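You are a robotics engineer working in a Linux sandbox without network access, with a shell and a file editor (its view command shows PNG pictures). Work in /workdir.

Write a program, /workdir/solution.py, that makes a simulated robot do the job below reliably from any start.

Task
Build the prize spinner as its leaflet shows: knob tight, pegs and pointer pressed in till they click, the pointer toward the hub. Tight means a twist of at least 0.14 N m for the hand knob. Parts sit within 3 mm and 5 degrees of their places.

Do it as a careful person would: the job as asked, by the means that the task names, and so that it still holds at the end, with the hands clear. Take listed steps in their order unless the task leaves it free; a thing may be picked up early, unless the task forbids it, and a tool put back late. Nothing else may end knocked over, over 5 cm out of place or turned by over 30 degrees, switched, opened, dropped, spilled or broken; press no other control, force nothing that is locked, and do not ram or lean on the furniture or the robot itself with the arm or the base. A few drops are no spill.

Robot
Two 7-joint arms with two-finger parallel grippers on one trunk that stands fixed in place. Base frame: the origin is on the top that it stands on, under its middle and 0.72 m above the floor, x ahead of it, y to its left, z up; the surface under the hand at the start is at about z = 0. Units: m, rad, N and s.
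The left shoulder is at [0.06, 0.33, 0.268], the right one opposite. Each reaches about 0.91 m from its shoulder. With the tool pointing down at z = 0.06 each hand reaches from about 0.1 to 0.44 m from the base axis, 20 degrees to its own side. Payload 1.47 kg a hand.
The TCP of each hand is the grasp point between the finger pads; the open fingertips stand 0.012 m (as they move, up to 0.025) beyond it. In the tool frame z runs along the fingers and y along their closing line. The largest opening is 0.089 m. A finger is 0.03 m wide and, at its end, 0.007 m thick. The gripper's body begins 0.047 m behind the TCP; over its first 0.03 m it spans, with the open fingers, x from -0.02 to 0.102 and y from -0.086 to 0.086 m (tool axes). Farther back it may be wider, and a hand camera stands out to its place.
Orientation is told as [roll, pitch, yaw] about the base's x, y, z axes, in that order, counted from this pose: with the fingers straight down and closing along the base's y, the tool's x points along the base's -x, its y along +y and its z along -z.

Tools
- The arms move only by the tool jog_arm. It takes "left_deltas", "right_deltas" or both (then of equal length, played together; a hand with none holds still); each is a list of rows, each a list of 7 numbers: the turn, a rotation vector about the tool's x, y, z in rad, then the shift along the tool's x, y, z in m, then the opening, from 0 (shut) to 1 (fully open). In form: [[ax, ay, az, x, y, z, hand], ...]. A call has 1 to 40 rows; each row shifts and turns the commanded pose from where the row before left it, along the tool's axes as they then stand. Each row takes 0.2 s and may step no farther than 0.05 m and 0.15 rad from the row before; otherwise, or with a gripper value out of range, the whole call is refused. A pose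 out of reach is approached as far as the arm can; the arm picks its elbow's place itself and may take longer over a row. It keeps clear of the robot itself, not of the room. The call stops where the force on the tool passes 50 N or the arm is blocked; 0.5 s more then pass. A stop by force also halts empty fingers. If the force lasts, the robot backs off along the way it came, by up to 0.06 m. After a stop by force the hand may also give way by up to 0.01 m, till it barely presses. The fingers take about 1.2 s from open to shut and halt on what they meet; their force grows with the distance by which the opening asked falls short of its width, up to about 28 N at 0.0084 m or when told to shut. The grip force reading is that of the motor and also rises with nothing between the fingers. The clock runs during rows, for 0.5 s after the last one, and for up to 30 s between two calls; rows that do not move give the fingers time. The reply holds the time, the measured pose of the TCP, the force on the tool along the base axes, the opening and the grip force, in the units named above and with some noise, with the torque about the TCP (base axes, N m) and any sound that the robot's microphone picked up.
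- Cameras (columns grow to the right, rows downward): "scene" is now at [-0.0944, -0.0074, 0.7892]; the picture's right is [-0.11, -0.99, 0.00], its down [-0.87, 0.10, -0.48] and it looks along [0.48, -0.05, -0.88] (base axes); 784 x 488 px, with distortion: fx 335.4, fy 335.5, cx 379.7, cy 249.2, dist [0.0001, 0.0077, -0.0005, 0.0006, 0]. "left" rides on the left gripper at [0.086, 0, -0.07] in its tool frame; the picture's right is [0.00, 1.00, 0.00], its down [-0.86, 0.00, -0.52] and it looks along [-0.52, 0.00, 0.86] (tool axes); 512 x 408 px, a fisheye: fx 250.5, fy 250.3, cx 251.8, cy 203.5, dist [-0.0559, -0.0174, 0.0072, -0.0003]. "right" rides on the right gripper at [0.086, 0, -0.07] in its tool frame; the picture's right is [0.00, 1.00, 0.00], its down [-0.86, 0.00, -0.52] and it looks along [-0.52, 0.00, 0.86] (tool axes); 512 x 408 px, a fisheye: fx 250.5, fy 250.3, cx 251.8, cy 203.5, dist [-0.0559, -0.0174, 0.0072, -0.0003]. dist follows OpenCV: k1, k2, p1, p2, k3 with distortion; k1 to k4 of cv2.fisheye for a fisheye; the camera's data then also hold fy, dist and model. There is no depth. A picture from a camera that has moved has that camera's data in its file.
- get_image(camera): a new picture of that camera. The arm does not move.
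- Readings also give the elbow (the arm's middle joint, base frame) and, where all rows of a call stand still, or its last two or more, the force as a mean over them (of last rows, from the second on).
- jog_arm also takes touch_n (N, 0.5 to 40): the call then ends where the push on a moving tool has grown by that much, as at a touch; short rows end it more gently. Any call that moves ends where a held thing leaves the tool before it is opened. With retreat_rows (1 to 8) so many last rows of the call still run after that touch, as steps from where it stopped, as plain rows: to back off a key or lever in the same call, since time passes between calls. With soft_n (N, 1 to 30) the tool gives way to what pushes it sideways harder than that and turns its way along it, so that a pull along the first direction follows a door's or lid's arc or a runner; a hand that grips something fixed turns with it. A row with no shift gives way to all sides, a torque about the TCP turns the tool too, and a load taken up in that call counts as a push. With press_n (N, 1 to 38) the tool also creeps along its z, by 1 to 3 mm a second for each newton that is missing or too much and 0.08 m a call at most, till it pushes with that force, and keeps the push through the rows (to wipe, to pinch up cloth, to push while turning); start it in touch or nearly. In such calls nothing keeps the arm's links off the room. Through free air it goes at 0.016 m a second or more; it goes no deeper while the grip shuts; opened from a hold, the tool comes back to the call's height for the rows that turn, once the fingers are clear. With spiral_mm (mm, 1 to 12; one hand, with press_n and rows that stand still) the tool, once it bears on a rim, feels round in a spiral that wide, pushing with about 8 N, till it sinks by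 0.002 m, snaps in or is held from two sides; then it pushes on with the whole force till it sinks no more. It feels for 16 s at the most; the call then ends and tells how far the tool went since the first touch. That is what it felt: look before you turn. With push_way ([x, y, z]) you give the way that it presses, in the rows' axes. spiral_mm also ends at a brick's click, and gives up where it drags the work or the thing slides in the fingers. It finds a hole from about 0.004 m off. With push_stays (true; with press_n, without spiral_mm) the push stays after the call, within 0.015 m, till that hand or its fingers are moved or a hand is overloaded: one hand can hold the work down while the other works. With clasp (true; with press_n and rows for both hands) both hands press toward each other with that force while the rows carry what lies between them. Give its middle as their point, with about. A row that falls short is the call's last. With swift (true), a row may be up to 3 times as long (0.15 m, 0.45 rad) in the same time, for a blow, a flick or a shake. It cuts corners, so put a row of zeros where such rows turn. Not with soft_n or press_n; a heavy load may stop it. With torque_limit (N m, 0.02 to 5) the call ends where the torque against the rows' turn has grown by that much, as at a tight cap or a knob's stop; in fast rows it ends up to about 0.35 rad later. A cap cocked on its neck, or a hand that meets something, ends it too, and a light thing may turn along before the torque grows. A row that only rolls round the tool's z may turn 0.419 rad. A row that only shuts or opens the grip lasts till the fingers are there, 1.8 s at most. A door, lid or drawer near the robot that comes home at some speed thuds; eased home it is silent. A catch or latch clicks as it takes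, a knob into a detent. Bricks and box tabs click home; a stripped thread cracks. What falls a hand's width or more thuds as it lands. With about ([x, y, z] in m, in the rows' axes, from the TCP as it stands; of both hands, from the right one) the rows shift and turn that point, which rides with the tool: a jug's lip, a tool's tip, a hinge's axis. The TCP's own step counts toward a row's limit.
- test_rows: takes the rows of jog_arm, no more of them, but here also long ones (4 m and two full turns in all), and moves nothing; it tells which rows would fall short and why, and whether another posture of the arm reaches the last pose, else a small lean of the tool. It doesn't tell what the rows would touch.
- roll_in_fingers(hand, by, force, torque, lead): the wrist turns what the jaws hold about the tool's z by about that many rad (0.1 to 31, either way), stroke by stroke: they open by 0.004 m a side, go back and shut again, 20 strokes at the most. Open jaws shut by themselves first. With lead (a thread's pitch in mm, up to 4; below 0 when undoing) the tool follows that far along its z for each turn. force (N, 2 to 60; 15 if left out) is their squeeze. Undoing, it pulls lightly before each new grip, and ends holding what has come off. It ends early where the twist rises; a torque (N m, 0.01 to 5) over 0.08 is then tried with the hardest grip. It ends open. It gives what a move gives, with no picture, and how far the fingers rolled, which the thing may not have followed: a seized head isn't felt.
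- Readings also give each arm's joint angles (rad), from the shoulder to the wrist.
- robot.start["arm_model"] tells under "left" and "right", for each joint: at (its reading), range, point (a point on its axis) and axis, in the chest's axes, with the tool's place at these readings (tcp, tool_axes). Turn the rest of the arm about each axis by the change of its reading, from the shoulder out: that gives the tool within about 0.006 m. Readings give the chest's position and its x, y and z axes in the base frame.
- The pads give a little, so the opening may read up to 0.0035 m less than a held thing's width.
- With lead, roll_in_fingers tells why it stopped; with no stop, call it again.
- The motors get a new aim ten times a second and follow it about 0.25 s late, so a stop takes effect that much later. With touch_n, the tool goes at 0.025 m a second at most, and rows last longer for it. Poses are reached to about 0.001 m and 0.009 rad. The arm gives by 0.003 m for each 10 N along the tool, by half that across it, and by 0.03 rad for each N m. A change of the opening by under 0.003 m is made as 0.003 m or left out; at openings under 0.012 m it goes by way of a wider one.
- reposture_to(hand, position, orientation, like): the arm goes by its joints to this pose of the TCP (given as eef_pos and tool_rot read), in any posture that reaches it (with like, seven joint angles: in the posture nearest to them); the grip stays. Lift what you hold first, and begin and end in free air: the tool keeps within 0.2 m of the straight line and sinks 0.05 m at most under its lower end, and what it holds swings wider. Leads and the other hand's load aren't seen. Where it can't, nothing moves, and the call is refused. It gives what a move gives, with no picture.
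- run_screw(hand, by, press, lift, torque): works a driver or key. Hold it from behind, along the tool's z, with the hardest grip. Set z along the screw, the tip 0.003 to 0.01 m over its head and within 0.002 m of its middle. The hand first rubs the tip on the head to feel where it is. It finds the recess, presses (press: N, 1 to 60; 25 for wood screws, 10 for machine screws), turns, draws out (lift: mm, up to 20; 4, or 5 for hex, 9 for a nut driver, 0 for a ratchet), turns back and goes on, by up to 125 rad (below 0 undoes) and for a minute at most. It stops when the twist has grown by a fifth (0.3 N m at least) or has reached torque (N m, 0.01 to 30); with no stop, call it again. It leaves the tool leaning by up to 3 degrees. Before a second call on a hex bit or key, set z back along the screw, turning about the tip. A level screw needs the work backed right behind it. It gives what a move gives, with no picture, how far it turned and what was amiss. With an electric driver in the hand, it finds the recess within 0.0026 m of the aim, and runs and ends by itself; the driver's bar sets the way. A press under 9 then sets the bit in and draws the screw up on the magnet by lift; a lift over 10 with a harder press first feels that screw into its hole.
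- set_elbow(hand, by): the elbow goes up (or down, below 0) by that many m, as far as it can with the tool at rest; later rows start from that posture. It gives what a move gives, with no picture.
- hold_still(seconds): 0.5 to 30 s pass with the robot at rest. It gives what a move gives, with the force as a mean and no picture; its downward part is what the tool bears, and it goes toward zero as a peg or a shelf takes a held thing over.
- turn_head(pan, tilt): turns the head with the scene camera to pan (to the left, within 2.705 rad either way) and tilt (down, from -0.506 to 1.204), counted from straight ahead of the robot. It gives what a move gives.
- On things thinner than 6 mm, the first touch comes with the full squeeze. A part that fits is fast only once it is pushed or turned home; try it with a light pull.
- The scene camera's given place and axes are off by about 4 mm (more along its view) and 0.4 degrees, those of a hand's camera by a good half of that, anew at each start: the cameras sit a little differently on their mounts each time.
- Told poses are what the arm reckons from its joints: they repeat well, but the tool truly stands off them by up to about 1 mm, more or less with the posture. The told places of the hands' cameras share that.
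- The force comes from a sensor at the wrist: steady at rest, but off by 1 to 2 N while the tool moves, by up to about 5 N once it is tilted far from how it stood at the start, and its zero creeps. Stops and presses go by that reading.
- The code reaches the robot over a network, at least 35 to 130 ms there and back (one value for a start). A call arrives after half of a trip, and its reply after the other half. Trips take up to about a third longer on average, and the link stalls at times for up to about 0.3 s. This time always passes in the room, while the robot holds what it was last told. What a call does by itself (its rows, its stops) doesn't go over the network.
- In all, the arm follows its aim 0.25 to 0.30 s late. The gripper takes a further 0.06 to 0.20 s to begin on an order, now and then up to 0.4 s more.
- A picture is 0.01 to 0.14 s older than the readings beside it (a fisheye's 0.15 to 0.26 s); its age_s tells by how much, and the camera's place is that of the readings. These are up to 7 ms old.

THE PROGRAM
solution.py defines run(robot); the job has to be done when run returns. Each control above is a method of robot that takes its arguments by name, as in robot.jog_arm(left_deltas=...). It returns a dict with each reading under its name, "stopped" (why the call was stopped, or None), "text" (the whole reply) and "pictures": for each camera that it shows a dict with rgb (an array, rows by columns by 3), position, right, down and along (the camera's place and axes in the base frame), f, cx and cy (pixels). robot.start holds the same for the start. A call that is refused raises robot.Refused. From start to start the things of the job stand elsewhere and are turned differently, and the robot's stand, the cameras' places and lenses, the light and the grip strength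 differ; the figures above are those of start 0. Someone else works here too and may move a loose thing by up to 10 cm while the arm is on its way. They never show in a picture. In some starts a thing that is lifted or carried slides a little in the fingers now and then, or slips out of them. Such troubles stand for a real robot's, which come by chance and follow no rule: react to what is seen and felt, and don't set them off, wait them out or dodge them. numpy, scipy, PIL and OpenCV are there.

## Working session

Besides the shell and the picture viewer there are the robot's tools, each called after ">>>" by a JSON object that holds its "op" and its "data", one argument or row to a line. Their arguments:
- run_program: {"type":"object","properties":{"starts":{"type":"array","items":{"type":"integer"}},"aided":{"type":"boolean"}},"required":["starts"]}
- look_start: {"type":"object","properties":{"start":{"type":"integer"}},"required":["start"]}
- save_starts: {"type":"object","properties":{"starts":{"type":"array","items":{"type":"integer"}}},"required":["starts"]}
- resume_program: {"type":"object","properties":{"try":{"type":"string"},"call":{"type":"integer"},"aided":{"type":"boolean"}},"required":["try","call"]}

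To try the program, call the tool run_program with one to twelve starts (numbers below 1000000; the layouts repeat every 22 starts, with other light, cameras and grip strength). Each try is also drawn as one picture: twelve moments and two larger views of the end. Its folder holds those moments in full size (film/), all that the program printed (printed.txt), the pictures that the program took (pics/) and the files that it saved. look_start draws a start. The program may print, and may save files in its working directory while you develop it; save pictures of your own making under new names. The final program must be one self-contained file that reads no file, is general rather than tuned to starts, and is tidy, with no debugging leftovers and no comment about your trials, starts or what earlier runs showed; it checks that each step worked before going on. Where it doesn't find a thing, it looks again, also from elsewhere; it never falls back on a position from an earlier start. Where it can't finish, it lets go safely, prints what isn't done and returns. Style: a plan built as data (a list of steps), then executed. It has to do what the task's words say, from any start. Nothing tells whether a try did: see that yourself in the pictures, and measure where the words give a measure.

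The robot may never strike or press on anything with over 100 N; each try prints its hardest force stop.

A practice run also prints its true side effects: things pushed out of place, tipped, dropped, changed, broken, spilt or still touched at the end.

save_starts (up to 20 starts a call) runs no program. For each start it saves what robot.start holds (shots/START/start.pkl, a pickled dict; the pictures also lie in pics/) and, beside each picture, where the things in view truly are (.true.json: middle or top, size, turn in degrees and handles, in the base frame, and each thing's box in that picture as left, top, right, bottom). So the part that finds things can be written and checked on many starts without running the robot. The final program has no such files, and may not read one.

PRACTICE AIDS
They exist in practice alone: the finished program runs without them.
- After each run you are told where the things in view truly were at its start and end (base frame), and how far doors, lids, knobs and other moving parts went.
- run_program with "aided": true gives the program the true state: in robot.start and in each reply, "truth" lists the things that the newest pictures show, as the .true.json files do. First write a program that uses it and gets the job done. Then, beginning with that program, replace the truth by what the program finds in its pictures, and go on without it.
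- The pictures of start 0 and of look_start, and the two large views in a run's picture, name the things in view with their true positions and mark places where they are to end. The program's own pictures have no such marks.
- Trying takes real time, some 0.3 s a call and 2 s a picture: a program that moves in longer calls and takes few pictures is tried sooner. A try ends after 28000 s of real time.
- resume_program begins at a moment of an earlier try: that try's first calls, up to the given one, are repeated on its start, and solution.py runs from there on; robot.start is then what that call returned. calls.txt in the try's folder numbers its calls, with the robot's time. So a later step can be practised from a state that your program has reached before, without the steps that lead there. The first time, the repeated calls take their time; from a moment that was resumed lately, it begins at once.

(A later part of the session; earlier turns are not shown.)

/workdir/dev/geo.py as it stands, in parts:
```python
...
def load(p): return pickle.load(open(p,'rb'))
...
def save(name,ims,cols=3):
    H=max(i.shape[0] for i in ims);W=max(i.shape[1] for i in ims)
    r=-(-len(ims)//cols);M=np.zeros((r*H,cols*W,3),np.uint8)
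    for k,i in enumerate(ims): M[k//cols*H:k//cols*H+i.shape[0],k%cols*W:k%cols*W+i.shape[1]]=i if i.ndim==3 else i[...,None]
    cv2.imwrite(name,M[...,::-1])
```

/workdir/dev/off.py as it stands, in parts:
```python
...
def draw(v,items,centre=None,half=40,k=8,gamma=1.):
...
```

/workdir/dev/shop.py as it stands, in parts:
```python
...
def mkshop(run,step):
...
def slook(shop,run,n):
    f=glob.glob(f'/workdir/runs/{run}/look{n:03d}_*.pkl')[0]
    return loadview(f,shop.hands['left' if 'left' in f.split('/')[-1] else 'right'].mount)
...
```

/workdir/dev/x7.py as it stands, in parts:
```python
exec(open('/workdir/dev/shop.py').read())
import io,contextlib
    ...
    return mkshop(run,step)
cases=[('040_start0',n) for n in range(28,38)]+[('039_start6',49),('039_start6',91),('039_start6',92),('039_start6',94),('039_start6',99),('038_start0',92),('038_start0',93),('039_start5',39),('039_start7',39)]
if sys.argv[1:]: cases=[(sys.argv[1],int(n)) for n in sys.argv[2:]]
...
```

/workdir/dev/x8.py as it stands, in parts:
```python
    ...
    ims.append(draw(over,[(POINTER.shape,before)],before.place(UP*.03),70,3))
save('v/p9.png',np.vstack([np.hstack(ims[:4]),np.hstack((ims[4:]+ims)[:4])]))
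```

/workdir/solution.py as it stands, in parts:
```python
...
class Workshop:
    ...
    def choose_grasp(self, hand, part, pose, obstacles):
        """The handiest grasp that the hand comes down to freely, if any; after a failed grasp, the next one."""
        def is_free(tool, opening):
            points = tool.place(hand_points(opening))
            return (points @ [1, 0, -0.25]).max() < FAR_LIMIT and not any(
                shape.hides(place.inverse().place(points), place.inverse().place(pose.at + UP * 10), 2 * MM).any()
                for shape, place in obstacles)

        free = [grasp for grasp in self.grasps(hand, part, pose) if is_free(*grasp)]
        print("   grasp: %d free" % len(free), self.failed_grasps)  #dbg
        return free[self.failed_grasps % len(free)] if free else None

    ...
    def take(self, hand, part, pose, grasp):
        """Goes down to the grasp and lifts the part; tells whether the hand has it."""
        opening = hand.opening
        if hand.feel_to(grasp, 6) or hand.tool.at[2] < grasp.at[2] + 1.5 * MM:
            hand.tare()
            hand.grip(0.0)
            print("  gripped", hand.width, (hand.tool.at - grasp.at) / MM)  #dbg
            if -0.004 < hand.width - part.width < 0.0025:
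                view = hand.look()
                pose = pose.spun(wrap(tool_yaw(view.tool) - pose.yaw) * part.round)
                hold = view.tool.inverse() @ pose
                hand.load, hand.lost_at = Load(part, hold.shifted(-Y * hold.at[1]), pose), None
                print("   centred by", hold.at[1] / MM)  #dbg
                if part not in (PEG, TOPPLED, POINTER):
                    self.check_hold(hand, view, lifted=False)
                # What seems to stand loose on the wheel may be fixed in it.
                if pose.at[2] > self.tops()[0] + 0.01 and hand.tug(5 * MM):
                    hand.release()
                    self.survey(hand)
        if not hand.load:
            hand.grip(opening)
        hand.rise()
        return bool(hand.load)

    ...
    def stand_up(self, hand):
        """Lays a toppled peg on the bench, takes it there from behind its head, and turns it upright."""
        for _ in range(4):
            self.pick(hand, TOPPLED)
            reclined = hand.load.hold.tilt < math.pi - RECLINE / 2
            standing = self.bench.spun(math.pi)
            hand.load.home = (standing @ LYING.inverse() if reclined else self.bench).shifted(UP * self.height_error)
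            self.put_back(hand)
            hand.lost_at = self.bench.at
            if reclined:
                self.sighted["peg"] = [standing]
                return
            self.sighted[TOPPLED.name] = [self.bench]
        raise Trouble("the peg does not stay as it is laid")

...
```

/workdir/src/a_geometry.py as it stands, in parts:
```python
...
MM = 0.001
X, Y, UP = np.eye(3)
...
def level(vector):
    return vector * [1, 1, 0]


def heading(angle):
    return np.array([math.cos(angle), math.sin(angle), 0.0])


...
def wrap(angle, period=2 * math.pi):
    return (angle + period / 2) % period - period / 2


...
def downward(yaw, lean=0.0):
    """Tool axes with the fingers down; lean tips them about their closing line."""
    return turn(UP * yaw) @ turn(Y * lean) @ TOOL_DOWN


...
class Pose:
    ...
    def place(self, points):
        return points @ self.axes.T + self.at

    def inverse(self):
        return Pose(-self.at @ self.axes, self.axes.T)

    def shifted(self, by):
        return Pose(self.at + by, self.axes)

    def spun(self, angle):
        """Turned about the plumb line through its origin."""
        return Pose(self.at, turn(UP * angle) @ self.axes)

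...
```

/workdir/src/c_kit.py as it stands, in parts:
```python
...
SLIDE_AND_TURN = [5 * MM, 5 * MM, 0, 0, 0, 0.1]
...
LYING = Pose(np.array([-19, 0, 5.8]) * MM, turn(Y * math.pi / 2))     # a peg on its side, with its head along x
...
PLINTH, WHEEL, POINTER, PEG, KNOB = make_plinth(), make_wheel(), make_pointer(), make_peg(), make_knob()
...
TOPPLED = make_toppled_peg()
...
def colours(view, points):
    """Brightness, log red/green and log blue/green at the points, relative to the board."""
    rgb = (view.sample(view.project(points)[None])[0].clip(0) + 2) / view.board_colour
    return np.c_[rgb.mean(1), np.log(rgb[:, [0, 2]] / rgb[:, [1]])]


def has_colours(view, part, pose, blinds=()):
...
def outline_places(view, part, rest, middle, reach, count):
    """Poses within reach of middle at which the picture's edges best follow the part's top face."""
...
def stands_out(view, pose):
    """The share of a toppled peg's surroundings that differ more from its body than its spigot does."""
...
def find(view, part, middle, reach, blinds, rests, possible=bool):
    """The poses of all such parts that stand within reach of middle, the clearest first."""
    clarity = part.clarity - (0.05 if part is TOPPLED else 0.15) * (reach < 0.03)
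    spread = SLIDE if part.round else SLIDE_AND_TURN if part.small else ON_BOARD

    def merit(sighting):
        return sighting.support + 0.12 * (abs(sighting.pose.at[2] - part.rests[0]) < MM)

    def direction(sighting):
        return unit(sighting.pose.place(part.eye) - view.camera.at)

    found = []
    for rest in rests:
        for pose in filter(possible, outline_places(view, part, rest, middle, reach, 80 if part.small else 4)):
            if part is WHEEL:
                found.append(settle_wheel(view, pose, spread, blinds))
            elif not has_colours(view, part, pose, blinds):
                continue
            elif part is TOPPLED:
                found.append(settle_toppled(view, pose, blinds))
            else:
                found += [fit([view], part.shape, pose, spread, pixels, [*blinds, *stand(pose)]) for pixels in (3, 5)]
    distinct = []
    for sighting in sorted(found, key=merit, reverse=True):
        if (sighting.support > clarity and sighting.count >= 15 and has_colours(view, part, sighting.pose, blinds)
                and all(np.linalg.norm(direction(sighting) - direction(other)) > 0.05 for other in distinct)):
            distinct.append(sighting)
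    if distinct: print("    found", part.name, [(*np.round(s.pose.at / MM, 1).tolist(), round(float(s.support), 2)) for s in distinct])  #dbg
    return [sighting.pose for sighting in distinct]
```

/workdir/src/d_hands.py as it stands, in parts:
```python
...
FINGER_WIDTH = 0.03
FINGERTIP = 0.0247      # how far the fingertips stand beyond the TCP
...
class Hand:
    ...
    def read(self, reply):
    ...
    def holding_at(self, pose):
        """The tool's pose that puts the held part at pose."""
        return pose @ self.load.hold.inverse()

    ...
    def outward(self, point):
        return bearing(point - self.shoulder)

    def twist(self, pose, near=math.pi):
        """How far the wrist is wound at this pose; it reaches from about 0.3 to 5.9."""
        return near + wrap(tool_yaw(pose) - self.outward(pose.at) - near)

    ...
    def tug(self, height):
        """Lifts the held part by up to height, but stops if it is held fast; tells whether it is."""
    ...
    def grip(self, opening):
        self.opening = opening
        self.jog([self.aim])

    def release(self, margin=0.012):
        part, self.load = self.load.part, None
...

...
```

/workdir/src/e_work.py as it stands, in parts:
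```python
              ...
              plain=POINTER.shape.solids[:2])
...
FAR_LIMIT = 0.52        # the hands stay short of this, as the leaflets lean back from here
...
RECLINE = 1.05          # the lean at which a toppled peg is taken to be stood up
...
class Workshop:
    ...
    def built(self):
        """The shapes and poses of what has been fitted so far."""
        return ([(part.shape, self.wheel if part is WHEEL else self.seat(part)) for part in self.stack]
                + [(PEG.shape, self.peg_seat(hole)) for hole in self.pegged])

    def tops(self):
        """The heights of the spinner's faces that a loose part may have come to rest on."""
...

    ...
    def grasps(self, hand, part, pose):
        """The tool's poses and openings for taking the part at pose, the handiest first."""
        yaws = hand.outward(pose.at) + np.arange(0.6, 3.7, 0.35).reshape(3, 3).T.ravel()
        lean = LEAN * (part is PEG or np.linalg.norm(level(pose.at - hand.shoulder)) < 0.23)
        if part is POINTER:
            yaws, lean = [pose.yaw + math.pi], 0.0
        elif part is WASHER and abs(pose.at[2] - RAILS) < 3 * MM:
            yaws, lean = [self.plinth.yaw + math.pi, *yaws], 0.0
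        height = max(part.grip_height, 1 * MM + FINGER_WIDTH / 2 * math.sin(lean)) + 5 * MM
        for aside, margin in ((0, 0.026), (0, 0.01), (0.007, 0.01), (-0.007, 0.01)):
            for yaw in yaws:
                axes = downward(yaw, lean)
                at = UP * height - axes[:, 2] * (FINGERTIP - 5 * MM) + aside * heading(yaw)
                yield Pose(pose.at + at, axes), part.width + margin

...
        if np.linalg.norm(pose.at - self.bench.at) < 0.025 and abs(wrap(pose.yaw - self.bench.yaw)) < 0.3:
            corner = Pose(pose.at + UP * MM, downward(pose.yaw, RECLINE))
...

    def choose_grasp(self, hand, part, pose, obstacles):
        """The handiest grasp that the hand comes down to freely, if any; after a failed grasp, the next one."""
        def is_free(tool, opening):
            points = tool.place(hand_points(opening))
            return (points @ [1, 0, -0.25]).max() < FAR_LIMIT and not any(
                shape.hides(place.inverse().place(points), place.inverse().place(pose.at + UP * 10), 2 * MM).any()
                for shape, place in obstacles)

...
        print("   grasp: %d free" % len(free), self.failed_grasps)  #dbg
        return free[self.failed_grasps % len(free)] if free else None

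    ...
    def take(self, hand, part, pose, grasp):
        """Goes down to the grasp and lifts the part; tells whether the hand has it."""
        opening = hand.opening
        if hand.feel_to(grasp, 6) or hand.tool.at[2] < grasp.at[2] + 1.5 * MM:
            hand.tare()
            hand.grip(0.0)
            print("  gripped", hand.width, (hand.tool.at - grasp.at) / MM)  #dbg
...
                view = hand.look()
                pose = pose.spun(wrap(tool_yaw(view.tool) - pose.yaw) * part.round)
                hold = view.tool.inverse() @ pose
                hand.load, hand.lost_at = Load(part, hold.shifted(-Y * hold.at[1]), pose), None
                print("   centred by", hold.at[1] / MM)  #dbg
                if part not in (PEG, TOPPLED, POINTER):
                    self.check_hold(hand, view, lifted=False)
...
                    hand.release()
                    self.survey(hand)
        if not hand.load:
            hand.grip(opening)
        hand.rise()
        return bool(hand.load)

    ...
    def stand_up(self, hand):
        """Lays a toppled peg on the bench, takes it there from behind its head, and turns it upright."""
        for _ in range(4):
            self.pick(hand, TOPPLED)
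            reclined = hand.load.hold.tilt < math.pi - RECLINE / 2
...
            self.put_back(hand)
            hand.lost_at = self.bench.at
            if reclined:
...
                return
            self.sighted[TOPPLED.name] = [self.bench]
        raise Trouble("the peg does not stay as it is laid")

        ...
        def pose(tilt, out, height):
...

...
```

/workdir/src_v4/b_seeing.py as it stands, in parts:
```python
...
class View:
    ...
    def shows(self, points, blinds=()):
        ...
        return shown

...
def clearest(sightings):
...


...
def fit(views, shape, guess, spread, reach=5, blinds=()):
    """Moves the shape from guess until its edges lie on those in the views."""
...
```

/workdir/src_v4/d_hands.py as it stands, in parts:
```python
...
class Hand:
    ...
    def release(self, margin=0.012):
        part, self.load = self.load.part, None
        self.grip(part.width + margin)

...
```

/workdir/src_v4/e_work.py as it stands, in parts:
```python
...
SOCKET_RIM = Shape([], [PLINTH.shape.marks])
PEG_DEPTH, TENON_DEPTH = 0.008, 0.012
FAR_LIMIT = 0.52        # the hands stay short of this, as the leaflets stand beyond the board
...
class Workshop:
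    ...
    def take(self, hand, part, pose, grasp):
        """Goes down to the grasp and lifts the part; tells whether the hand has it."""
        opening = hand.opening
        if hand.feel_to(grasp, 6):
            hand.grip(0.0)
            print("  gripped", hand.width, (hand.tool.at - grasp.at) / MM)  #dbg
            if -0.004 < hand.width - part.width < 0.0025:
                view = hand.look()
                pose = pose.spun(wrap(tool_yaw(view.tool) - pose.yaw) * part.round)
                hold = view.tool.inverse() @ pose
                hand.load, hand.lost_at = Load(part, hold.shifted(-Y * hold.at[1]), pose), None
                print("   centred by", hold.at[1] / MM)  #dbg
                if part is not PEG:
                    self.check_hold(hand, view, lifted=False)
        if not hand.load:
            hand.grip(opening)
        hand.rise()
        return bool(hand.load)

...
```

```bash
cd /workdir && python3 - <<'EOF'
def sub(f,a,b):
    s=open(f).read(); assert s.count(a)==1,(f,a,s.count(a)); open(f,'w').write(s.replace(a,b))
f='src/e_work.py'
s=open(f).read()
a=s.index('        elif part is TOPPLED:\n            yaws'); b=s.index('        height = max(part.grip_height')
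s=s[:a]+s[b:]
open(f,'w').write(s)
sub(f,'''    def choose_grasp(''','''    def toppled_grasps(self, hand, pose):
        """A toppled peg is taken across its body or by its ends; on the bench, from behind its head."""
        if np.linalg.norm(pose.at - self.bench.at) < 0.025 and abs(wrap(pose.yaw - self.bench.yaw)) < 0.3:
            corner = Pose(pose.at + UP * MM, downward(pose.yaw, RECLINE))
            yield corner @ Pose(np.array([FINGER_WIDTH / 2, 0, -FINGERTIP])), 0.028
        for quarters, aside, opening in ((0, 0, 0.028), (0, 0.007, 0.022), (0, -0.007, 0.022), (1, 0.011, 0.05), (1, -0.011, 0.05)):
            for yaw in pose.yaw + np.array([quarters, quarters + 2]) * math.pi / 2:
                if abs(wrap(yaw - hand.outward(pose.at))) > 0.5:
                    yield Pose(pose.at + UP * (FINGERTIP + MM) + aside * heading(yaw), downward(yaw)), opening

    def choose_grasp(''')
sub(f,'''        free = [grasp for grasp in self.grasps(hand, part, pose) if is_free(*grasp)]
''','''        grasps = self.toppled_grasps(hand, pose) if part is TOPPLED else self.grasps(hand, part, pose)
        free = [grasp for grasp in grasps if is_free(*grasp)]
''')
sub(f,'''            if -0.004 < hand.width - part.width < 0.0025:
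''','''            widths = (part.width, PEG_LENGTH) if part is TOPPLED else (part.width,)
            if any(-0.004 < hand.width - width < 0.0025 for width in widths):
''')
sub(f,'''                # What seems to stand loose on the wheel may be fixed in it.
                if pose.at[2] > self.tops()[0] + 0.01 and hand.tug(5 * MM):
''','''                # What seems to lie about, or to stand on the wheel, may be something fixed.
                if (part is TOPPLED or pose.at[2] > self.tops()[0] + 0.01) and hand.tug(5 * MM):
''')
sub(f,'''            standing = self.bench.spun(math.pi)
            hand.load.home = (standing @ LYING.inverse() if reclined else self.bench).shifted(UP * self.height_error)
''','''            turned = self.bench.spun(math.pi)
            home = self.bench if 0.6 < hand.twist(hand.holding_at(self.bench)) < 5.6 else turned
            hand.load.home = (turned @ LYING.inverse() if reclined else home).shifted(UP * self.height_error)
''')
sub(f,'self.sighted["peg"] = [standing]','self.sighted[PEG.name] = [self.bench]')
sub(f,'PEG_DEPTH, TENON_DEPTH = 0.008, 0.012','PEG_LENGTH, PEG_DEPTH, TENON_DEPTH = 0.030, 0.008, 0.012')
sub('src/d_hands.py','self.grip(part.width + margin)','self.grip(max(part.width, self.width) + margin)')
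EOF
cat > dev/x9.py <<'EOF'
exec(open('/workdir/dev/shop.py').read())
ims=[]
for run,st,ns in (('040_start0',40,range(28,38)),('045_start0',45,range(100,160,3))):
  shop=mkshop(run,st)
  for n in ns:
    try: v=slook(shop,run,n)
    except Exception: continue
    T=[t for t in v.truth if 'peg' in t['name'] and abs(t['centre'][2]-.042)<.002 and v.shows(np.array([t['centre']]),shop.built())[0]]
    for t in T:
        s=clearest(fit([v],TOPPLED.shape,Pose(level(np.array(t['centre']))+UP*shop.plinth.at[2]).spun(np.radians(t['yaw']+a))@Pose(X*.004),SLIDE_AND_TURN,3,shop.built()) for a in (90,-90))
        c=colours(v,s.pose.place(TOPPLED.swatches[0][0]))
        cand=[np.linalg.norm(p.at-s.pose.at)<.007 for p in outline_places(v,TOPPLED,shop.plinth.at[2],v.camera.at,.22,400)]
        print(run,n,'raw %.2f so %.2f'%(s.support,stands_out(v,s.pose)),has_colours(v,TOPPLED,s.pose,shop.built()),'rank',cand.index(True) if True in cand else None,c.min(0),c.max(0))
        ims.append(draw(v,[],s.pose.place(TOPPLED.eye),22,5,.6))
save('v/p9.png',ims[:14],7)
EOF
python3 dev/x9.py
```

```text
040_start0 28 raw 0.83 so 0.50 True rank 46 [0.36 0.09 0.21] [0.46 0.12 0.24]
040_start0 29 raw 0.80 so 0.52 True rank 155 [0.34 0.08 0.15] [0.46 0.15 0.21]
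040_start0 30 raw 0.55 so 0.47 True rank 6 [0.3  0.11 0.2 ] [0.41 0.15 0.25]
040_start0 31 raw 0.76 so 0.53 True rank None [0.27 0.16 0.15] [0.37 0.23 0.2 ]
040_start0 32 raw 0.66 so 0.81 True rank 229 [0.24 0.17 0.1 ] [0.33 0.27 0.15]
040_start0 33 raw 0.76 so 0.58 True rank 246 [0.24 0.25 0.01] [0.32 0.3  0.08]
040_start0 34 raw 0.72 so 0.27 True rank None [0.23 0.15 0.08] [0.35 0.23 0.19]
040_start0 35 raw 0.64 so 0.38 True rank None [0.23 0.2  0.04] [0.3  0.27 0.11]
040_start0 36 raw 0.67 so 0.29 True rank 56 [0.37 0.09 0.22] [0.5  0.16 0.24]
040_start0 37 raw 0.75 so 0.43 True rank 100 [0.34 0.11 0.14] [0.48 0.21 0.21]
045_start0 100 raw 0.66 so 1.00 True rank 80 [ 0.21  0.23 -0.02] [0.31 0.31 0.09]
045_start0 103 raw 0.64 so 0.93 True rank 3 [0.26 0.17 0.07] [0.4  0.28 0.16]
045_start0 106 raw 0.63 so 0.69 True rank 33 [0.29 0.16 0.09] [0.41 0.23 0.17]
045_start0 109 raw 0.60 so 0.48 True rank 20 [0.3  0.13 0.13] [0.39 0.18 0.2 ]
045_start0 112 raw 0.78 so 0.93 True rank 69 [0.27 0.17 0.06] [0.4  0.24 0.18]
045_start0 115 raw 0.88 so 0.90 True rank 29 [ 0.37  0.1  -0.02] [0.51 0.16 0.22]
045_start0 121 raw 0.52 so 0.40 True rank 11 [0.27 0.1  0.17] [0.38 0.23 0.2 ]
045_start0 124 raw 0.77 so 1.00 True rank 9 [0.27 0.18 0.08] [0.38 0.23 0.18]
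045_start0 127 raw 0.64 so 1.00 True rank 55 [0.23 0.2  0.04] [0.32 0.25 0.13]
045_start0 130 raw 0.93 so 0.90 True rank 56 [ 0.39  0.1  -0.02] [0.5  0.17 0.23]
045_start0 133 raw 0.64 so 0.57 True rank None [0.25 0.16 0.1 ] [0.38 0.21 0.18]
045_start0 136 raw 0.91 so 1.00 True rank 24 [0.35 0.1  0.12] [0.46 0.18 0.2 ]
045_start0 139 raw 0.64 so 0.88 True rank 6 [0.27 0.18 0.04] [0.39 0.23 0.19]
045_start0 145 raw 0.73 so 0.88 True rank 15 [0.27 0.15 0.09] [0.39 0.28 0.16]
045_start0 154 raw 0.88 so 0.90 True rank 15 [0.35 0.15 0.1 ] [0.44 0.2  0.17]
045_start0 157 raw 0.64 so 0.82 True rank 145 [0.27 0.18 0.13] [0.36 0.28 0.17]
```

View /workdir/v/p9.png

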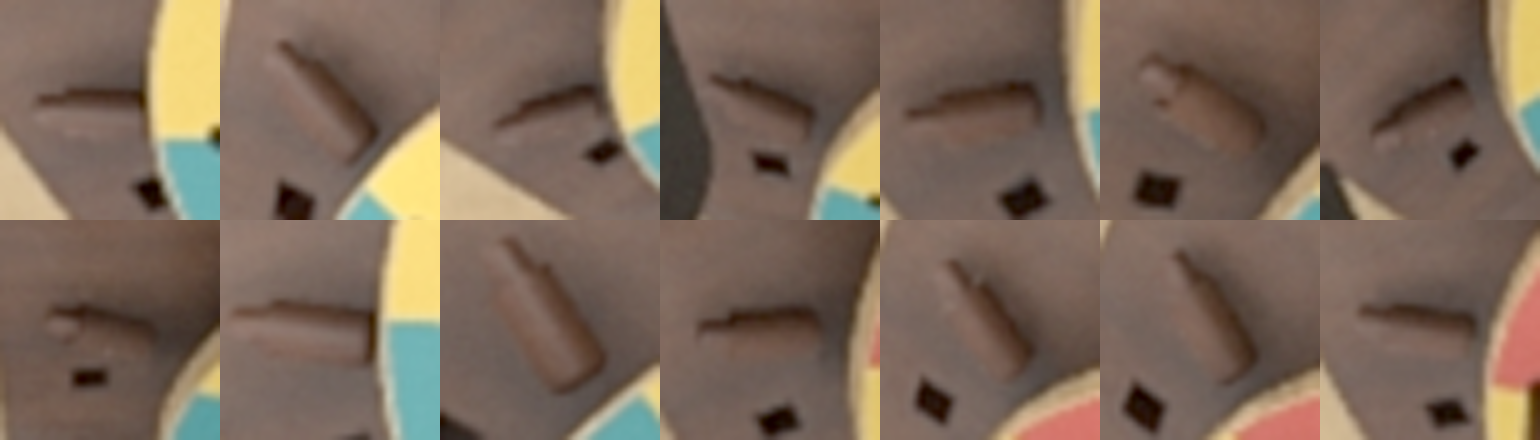

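```bash
cd /workdir && wc -l src/*.py && cat dev/build.sh && cat src/a_geometry.py src/b_seeing.py
```

```text
  209 src/a_geometry.py
  167 src/b_seeing.py
  237 src/c_kit.py
  240 src/d_hands.py
  730 src/e_work.py
   67 src/f_plan.py
 1650 total
# build.sh [final | - | statefile] [stop step] [extra file]
cd /workdir
if [ "$1" = final ]; then cat src/[a-f]*.py | grep -v '#dbg$' > solution.py; else cat src/[a-f]*.py dev/dbg.py > solution.py
if [ -f "$1" ]; then echo "RESUME = $(cat $1)" >> solution.py; python3 -c "print('call',eval(open('$1').read())['call'])"; fi
if [ -n "$2" ]; then echo "STOP = $2" >> solution.py; fi
if [ -n "$3" ]; then cat $3 >> solution.py; fi
fi
python3 -c "import solution"; wc -l solution.py
"""Builds the prize spinner with two arms, guided by the hand cameras.

The steps are listed in PLAN at the end of the file.  Units: m, rad, N, s.
"""
import math
import time
from dataclasses import dataclass, field
from functools import cached_property

import cv2
import numpy as np
from scipy.ndimage import gaussian_filter1d
from scipy.spatial.transform import Rotation

MM = 0.001
X, Y, UP = np.eye(3)
TOOL_DOWN = np.diag([-1.0, 1.0, -1.0])


class Trouble(Exception):
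    """A step cannot be carried on."""


# ------------------------------------------------------------------ geometry

def turn(vector):
    return Rotation.from_rotvec(vector).as_matrix()


def turn_vector(matrix):
    return Rotation.from_matrix(matrix).as_rotvec()


def unit(vector):
    return vector / (np.linalg.norm(vector, axis=-1, keepdims=True) + 1e-12)


def level(vector):
    return vector * [1, 1, 0]


def heading(angle):
    return np.array([math.cos(angle), math.sin(angle), 0.0])


def bearing(vector):
    return math.atan2(vector[1], vector[0])


def wrap(angle, period=2 * math.pi):
    return (angle + period / 2) % period - period / 2


def sunflower(number):
    """The numbered point of a pattern that fills the ground around its middle evenly."""
    return 0.25 * MM * math.sqrt(number) * heading(2.4 * number)


def swing(a, b):
    """The shortest turn from direction a to direction b."""
    axis = np.cross(a, b)
    return turn(unit(axis) * math.atan2(np.linalg.norm(axis), np.dot(a, b)))


def downward(yaw, lean=0.0):
    """Tool axes with the fingers down; lean tips them about their closing line."""
    return turn(UP * yaw) @ turn(Y * lean) @ TOOL_DOWN


@dataclass
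class Pose:
    at: np.ndarray
    axes: np.ndarray = field(default_factory=lambda: np.eye(3))

    def __matmul__(self, other):
        return Pose(self.place(other.at), self.axes @ other.axes)

    def place(self, points):
        return points @ self.axes.T + self.at

    def inverse(self):
        return Pose(-self.at @ self.axes, self.axes.T)

    def shifted(self, by):
        return Pose(self.at + by, self.axes)

    def spun(self, angle):
        """Turned about the plumb line through its origin."""
        return Pose(self.at, turn(UP * angle) @ self.axes)

    def nudged(self, change):
        """Shifted by change[:3] and turned by change[3:] along its own axes."""
        return self @ Pose(change[:3], turn(change[3:]))

    @property
    def yaw(self):
        return bearing((swing(self.axes[:, 2], UP) @ self.axes)[:, 0])

    @property
    def tilt(self):
        return math.acos(np.clip(self.axes[2, 2], -1, 1))


def tool_yaw(tool):
    return Pose(tool.at, tool.axes @ TOOL_DOWN).yaw


# -------------------------------------------------------------------- shapes

def circle(radius, count=24, middle=(0, 0)):
    """A polygon whose sides touch the circle."""
    angles = np.arange(count) * 2 * math.pi / count
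    return np.c_[np.cos(angles), np.sin(angles)] * radius / math.cos(math.pi / count) + middle


def rectangle(x0, x1, y0, y1):
    return np.array([[x0, y0], [x1, y0], [x1, y1], [x0, y1]], float)


def trace(corners, z, spacing=3.0, closed=True):
    """Points and tangents (rows of six) along a level polygon given in mm."""
    corners = np.c_[corners, np.full(len(corners), z)]
    ends = np.roll(corners, -1, 0) if closed else corners[1:]
    rows = []
    for a, b in zip(corners, ends):
        count = max(1, round(np.linalg.norm(b - a) / spacing))
        rows += [np.r_[(a + (b - a) * (i + 0.5) / count) * MM, unit(b - a)] for i in range(count)]
    return np.array(rows)


class Prism:
    """An upright convex solid; its corners (anticlockwise) and heights are in mm."""

    def __init__(self, corners, low, high, spacing=3.0, domed=False):
        self.top, self.bottom = trace(corners, high, spacing), trace(corners, low, spacing)
        self.domed = domed
        self.corners = np.c_[corners, np.zeros(len(corners))] * MM
        self.sides = unit(np.cross(np.roll(self.corners, -1, 0) - self.corners, UP))
        self.normals = np.r_[self.sides, [UP, -UP]]
        self.limits = np.r_[(self.sides * self.corners).sum(1), high * MM, -low * MM]
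        count = max(1, round((high - low) / spacing))
        self.heights = (low + (high - low) * (np.arange(count) + 0.5) / count) * MM

    def edges(self, eye):
        """Its rims, and the upright edges that bound it as seen from eye."""
        facing = ((eye - self.corners) * self.sides).sum(1) > 0
        uprights = [np.r_[corner + UP * z, UP]
                    for corner in self.corners[facing != np.roll(facing, 1)] for z in self.heights]
        top = self.top
        if self.domed:
            top = top[((eye - top[:, :3]) * np.cross(top[:, 3:], UP)).sum(1) < 0]
        return np.r_[top, self.bottom, np.reshape(uprights, (-1, 6))]

    def hides(self, points, eye, margin):
        outside = points @ self.normals.T - self.limits - margin
        rate = (eye - points) @ self.normals.T + 1e-12
        crossing = -outside / rate
        enters = np.where(rate < 0, crossing, 0).max(1)
        leaves = np.where(rate > 0, crossing, 1).min(1)
        return np.maximum(enters, 0) < np.minimum(leaves, 1)


class Shape:
    """Solids, and marks (rims of holes, printed lines) on their upper faces."""

    def __init__(self, solids, marks=(), plain=()):
        self.solids = list(solids) + list(plain)
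        self.outlined = solids
        self.marks = np.concatenate([np.zeros((0, 6)), *marks])

    def hides(self, points, eye, margin):
        hidden = np.zeros(len(points), bool)
        for solid in self.solids:
            hidden |= solid.hides(points, eye, margin)
        return hidden

    def edges(self, eye):
        """Points and tangents of the edges that show from eye, in its own axes."""
        edges = np.concatenate([self.marks] + [solid.edges(eye) for solid in self.outlined])
        return edges[~self.hides(edges[:, :3], eye, -0.15 * MM)]


@dataclass
class Laid:
    """A shape in another attitude."""
    shape: Shape
    pose: Pose

    def hides(self, points, eye, margin):
        back = self.pose.inverse()
        return self.shape.hides(back.place(points), back.place(eye), margin)

    def edges(self, eye):
        edges = self.shape.edges(self.pose.inverse().place(eye))
        return np.c_[self.pose.place(edges[:, :3]), edges[:, 3:] @ self.pose.axes.T]


def finger_shape(width):
    half = width / MM / 2
    sections = ((half + 0.8, half + 9, -20, 25), (half + 0.8, half + 14, -20, 8), (half + 1, half + 38, -60, -17))
    return Shape([Prism(rectangle(-15, 15, *sorted((side * inner, side * outer))), low, high, 5)
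                  for side in (-1, 1) for inner, outer, low, high in sections])


def hand_points(width):
    """Points all over the hand's underside, in the tool's axes."""
    body = [[x, y, -47] for x in range(-20, 103, 10) for y in range(-85, 86, 10) if x <= 20 or abs(y) <= 35]
    return np.concatenate([solid.top[:, :3] for solid in finger_shape(width).solids] + [np.array(body) * MM])


# -------------------------------------------------------------------- seeing

def told_pose(picture):
    u, _, vt = np.linalg.svd(np.array([picture["right"], picture["down"], picture["along"]]).T)
    return Pose(np.array(picture["position"], float), u @ vt)


class View:
    """One picture of a hand's fisheye camera."""

    LAST_ROW = 335
    WIDEST_ANGLE = 0.98

    def __init__(self, picture, tool, mount):
        self.image = picture["rgb"].astype(np.float32)
        self.focal = np.array([picture["f"], picture["fy"]])
        self.centre = np.array([picture["cx"], picture["cy"]])
        self.distortion = np.r_[picture["dist"][:4][::-1], 1]
        self.told = told_pose(picture)
        self.camera = self.told.nudged(mount)
        self.tool = tool
        self.blinds = []        # shapes and poses of what is in the way

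    @cached_property
    def board_colour(self):
        """The colour of the tan board, against which other colours are judged."""
        pixels = self.image[:self.LAST_ROW:4, ::4].reshape(-1, 3) + 1
        green, blue = pixels[:, 1:].T / pixels[:, 0]
        tan = pixels[(green > 0.72) & (green < 1.03) & (blue > 0.36) & (blue < 0.72) & (pixels[:, 0] > 70)]
        if len(tan) < 50:
            return np.array([200.0, 170.0, 115.0])
        return np.median(tan[tan[:, 1] >= np.percentile(tan[:, 1], 40)], axis=0)

    def project(self, points, camera=None):
        camera = camera or self.camera
        local = (points - camera.at) @ camera.axes
        across = np.hypot(local[..., 0], local[..., 1]) + 1e-12
        angle = np.arctan2(across, local[..., 2])
        spread = angle * np.polyval(self.distortion, np.minimum(angle, 1.3) ** 2) / across
        return local[..., :2] * spread[..., None] * self.focal + self.centre

    def frames(self, points):
        pixels = self.project(points)
        ahead = unit(points - self.camera.at) @ self.camera.axes[:, 2]
        return ((ahead > math.cos(self.WIDEST_ANGLE)) & (pixels > 5).all(-1)
                & (pixels < [self.image.shape[1] - 6, self.LAST_ROW]).all(-1))

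    def shows(self, points, blinds=()):
        shown = self.frames(points)
        for shape, pose in [*self.blinds, *blinds]:
            back = pose.inverse()
            shown &= ~shape.hides(back.place(points), back.place(self.camera.at), 0.8 * MM)
        return shown

    def sample(self, pixels):
        pixels = pixels.astype(np.float32)
        return cv2.remap(self.image, pixels[..., 0], pixels[..., 1], cv2.INTER_CUBIC)

    def match(self, shape, pose, reach, blinds=()):
        """Pairs the shape's visible edges with picture edges up to reach pixels away."""
        edges = shape.edges(pose.inverse().place(self.camera.at))
        edges = edges[self.shows(pose.place(edges[:, :3]), blinds)]
        if not len(edges):
            return Matches(self, np.zeros((0, 3)), *np.zeros((2, 0, 2)), np.zeros(0))
        pixels = self.project(pose.place(edges[:, :3]))
        along = unit(self.project(pose.place(edges[:, :3] + 0.1 * MM * edges[:, 3:])) - pixels)
        across = along[:, ::-1] * [1, -1]
        steps = np.arange(-reach - 2, reach + 2.01, 0.25)
        line = pixels[:, None] + steps[:, None] * across[:, None]
        profile = sum(self.sample(line + side * along[:, None]) for side in (-0.8, 0, 0.8)) / 3
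        slope = 4 * np.linalg.norm(gaussian_filter1d(profile, 2.5, axis=1, order=1), axis=2)
        before, peak, after = slope[:, :-2], slope[:, 1:-1], slope[:, 2:]
        steps = steps[1:-1]
        is_peak = (peak >= before) & (peak > after) & (abs(steps) <= reach)
        merit = is_peak * peak * np.exp(-0.5 * (steps / (0.7 * reach)) ** 2)
        best = np.arange(len(edges)), merit.argmax(1)
        bend = np.minimum(before[best] - 2 * peak[best] + after[best], -1e-6)
        offset = steps[best[1]] + 0.25 * np.clip(0.5 * (before[best] - after[best]) / bend, -1, 1)
        contrast = is_peak[best] * peak[best] / (4 + 0.06 * profile.mean((1, 2)))
        return Matches(self, edges[:, :3], pixels + offset[:, None] * across, across, np.clip(contrast, 0, 1) ** 2)


@dataclass
class Matches:
    view: View
    points: np.ndarray
    pixels: np.ndarray
    across: np.ndarray
    weights: np.ndarray

    def misses(self, pose, camera=None):
        return ((self.view.project(pose.place(self.points), camera) - self.pixels) * self.across).sum(1)


@dataclass
class Sighting:
    pose: Pose
    support: float      # share of the visible edges that the picture confirms
    count: int          # number of visible edge points


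def clearest(sightings):
    return max(sightings, key=lambda sighting: sighting.support)


def solve(misses, weights, change, spread, scale):
    """Improves change by robust least squares; its parts are expected to lie within spread."""
    spread = np.asarray(spread, float)
    free = np.flatnonzero(spread)
    change = change.copy()
    for _ in range(3):
        now = misses(change)
        slopes = np.array([misses(change + 1e-6 * np.eye(len(spread))[i]) - now for i in free]).T / 1e-6
        trust = weights / (scale ** 2 + now ** 2)
        normal = slopes.T @ (slopes * trust[:, None]) + np.diag(spread[free] ** -2)
        change[free] -= np.linalg.solve(normal, slopes.T @ (trust * now) + change[free] / spread[free] ** 2)
    return change


def fit(views, shape, guess, spread, reach=5, blinds=()):
    """Moves the shape from guess until its edges lie on those in the views."""
    def misses(change):
        return np.concatenate([matches.misses(guess.nudged(change)) for matches in found])

    change = np.zeros(6)
    for limit in [r for r in (12, 8, 5, 3, 2) if r <= reach] + [1.5, 1.5]:
        found = [view.match(shape, guess.nudged(change), limit, blinds) for view in views]
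        weights = np.concatenate([matches.weights for matches in found])
        if len(weights) < 6:
            return Sighting(guess, 0.0, len(weights))
        change = solve(misses, weights, change, spread, limit / 4)
    support = np.mean((abs(misses(change)) < 0.9) * np.sqrt(weights))
    return Sighting(guess.nudged(change), float(support), len(weights))


def crossing(views, points):
    """Where the lines from the views' cameras through the points come closest together."""
    rays = [unit(point - view.camera.at) for view, point in zip(views, points)]
    across = [1.002 * np.eye(3) - np.outer(ray, ray) for ray in rays]
    return np.linalg.solve(sum(across), sum(matrix @ point for matrix, point in zip(across, points)))


def finger_middle(view, width):
    """Where along the tool's y the middle between the fingertips shows, or None if they are unclear."""
    places = []
    for side in (-1, 1):
        edge = np.array([[0.015, side * (width / 2 + 0.0073), z, *UP] for z in np.linspace(0.017, 0.023, 8)])
        sighting = fit([view], Shape([], [edge]), view.tool, [0, 2 * MM, 0, 0, 0, 0], 3)
        if sighting.support < 0.8:
            return None
        places.append((view.tool.inverse() @ sighting.pose).at[1])
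    return np.mean(places) if abs(places[0] - places[1]) < 2.5 * MM else None


def calibrate(views, shape, guess):
    """Finds how the camera really sits on its mount, from views of one thing that lies still."""
    def misses(change):
        return np.concatenate([m.misses(guess.nudged(change[:6]), m.view.told.nudged(change[6:])) for m in found])

    found = [view.match(shape, fit([view], shape, guess, FREE, 8).pose, 1.5) for view in views]
    weights = np.concatenate([matches.weights for matches in found])
    change = np.zeros(12)
    for scale in (3, 1, 0.5, 0.4):
        change = solve(misses, weights, change, FREE + [1 * MM] * 3 + [0.002] * 3, scale)
    return change[6:], guess.nudged(change[:6]), float(np.median(abs(misses(change))))
```

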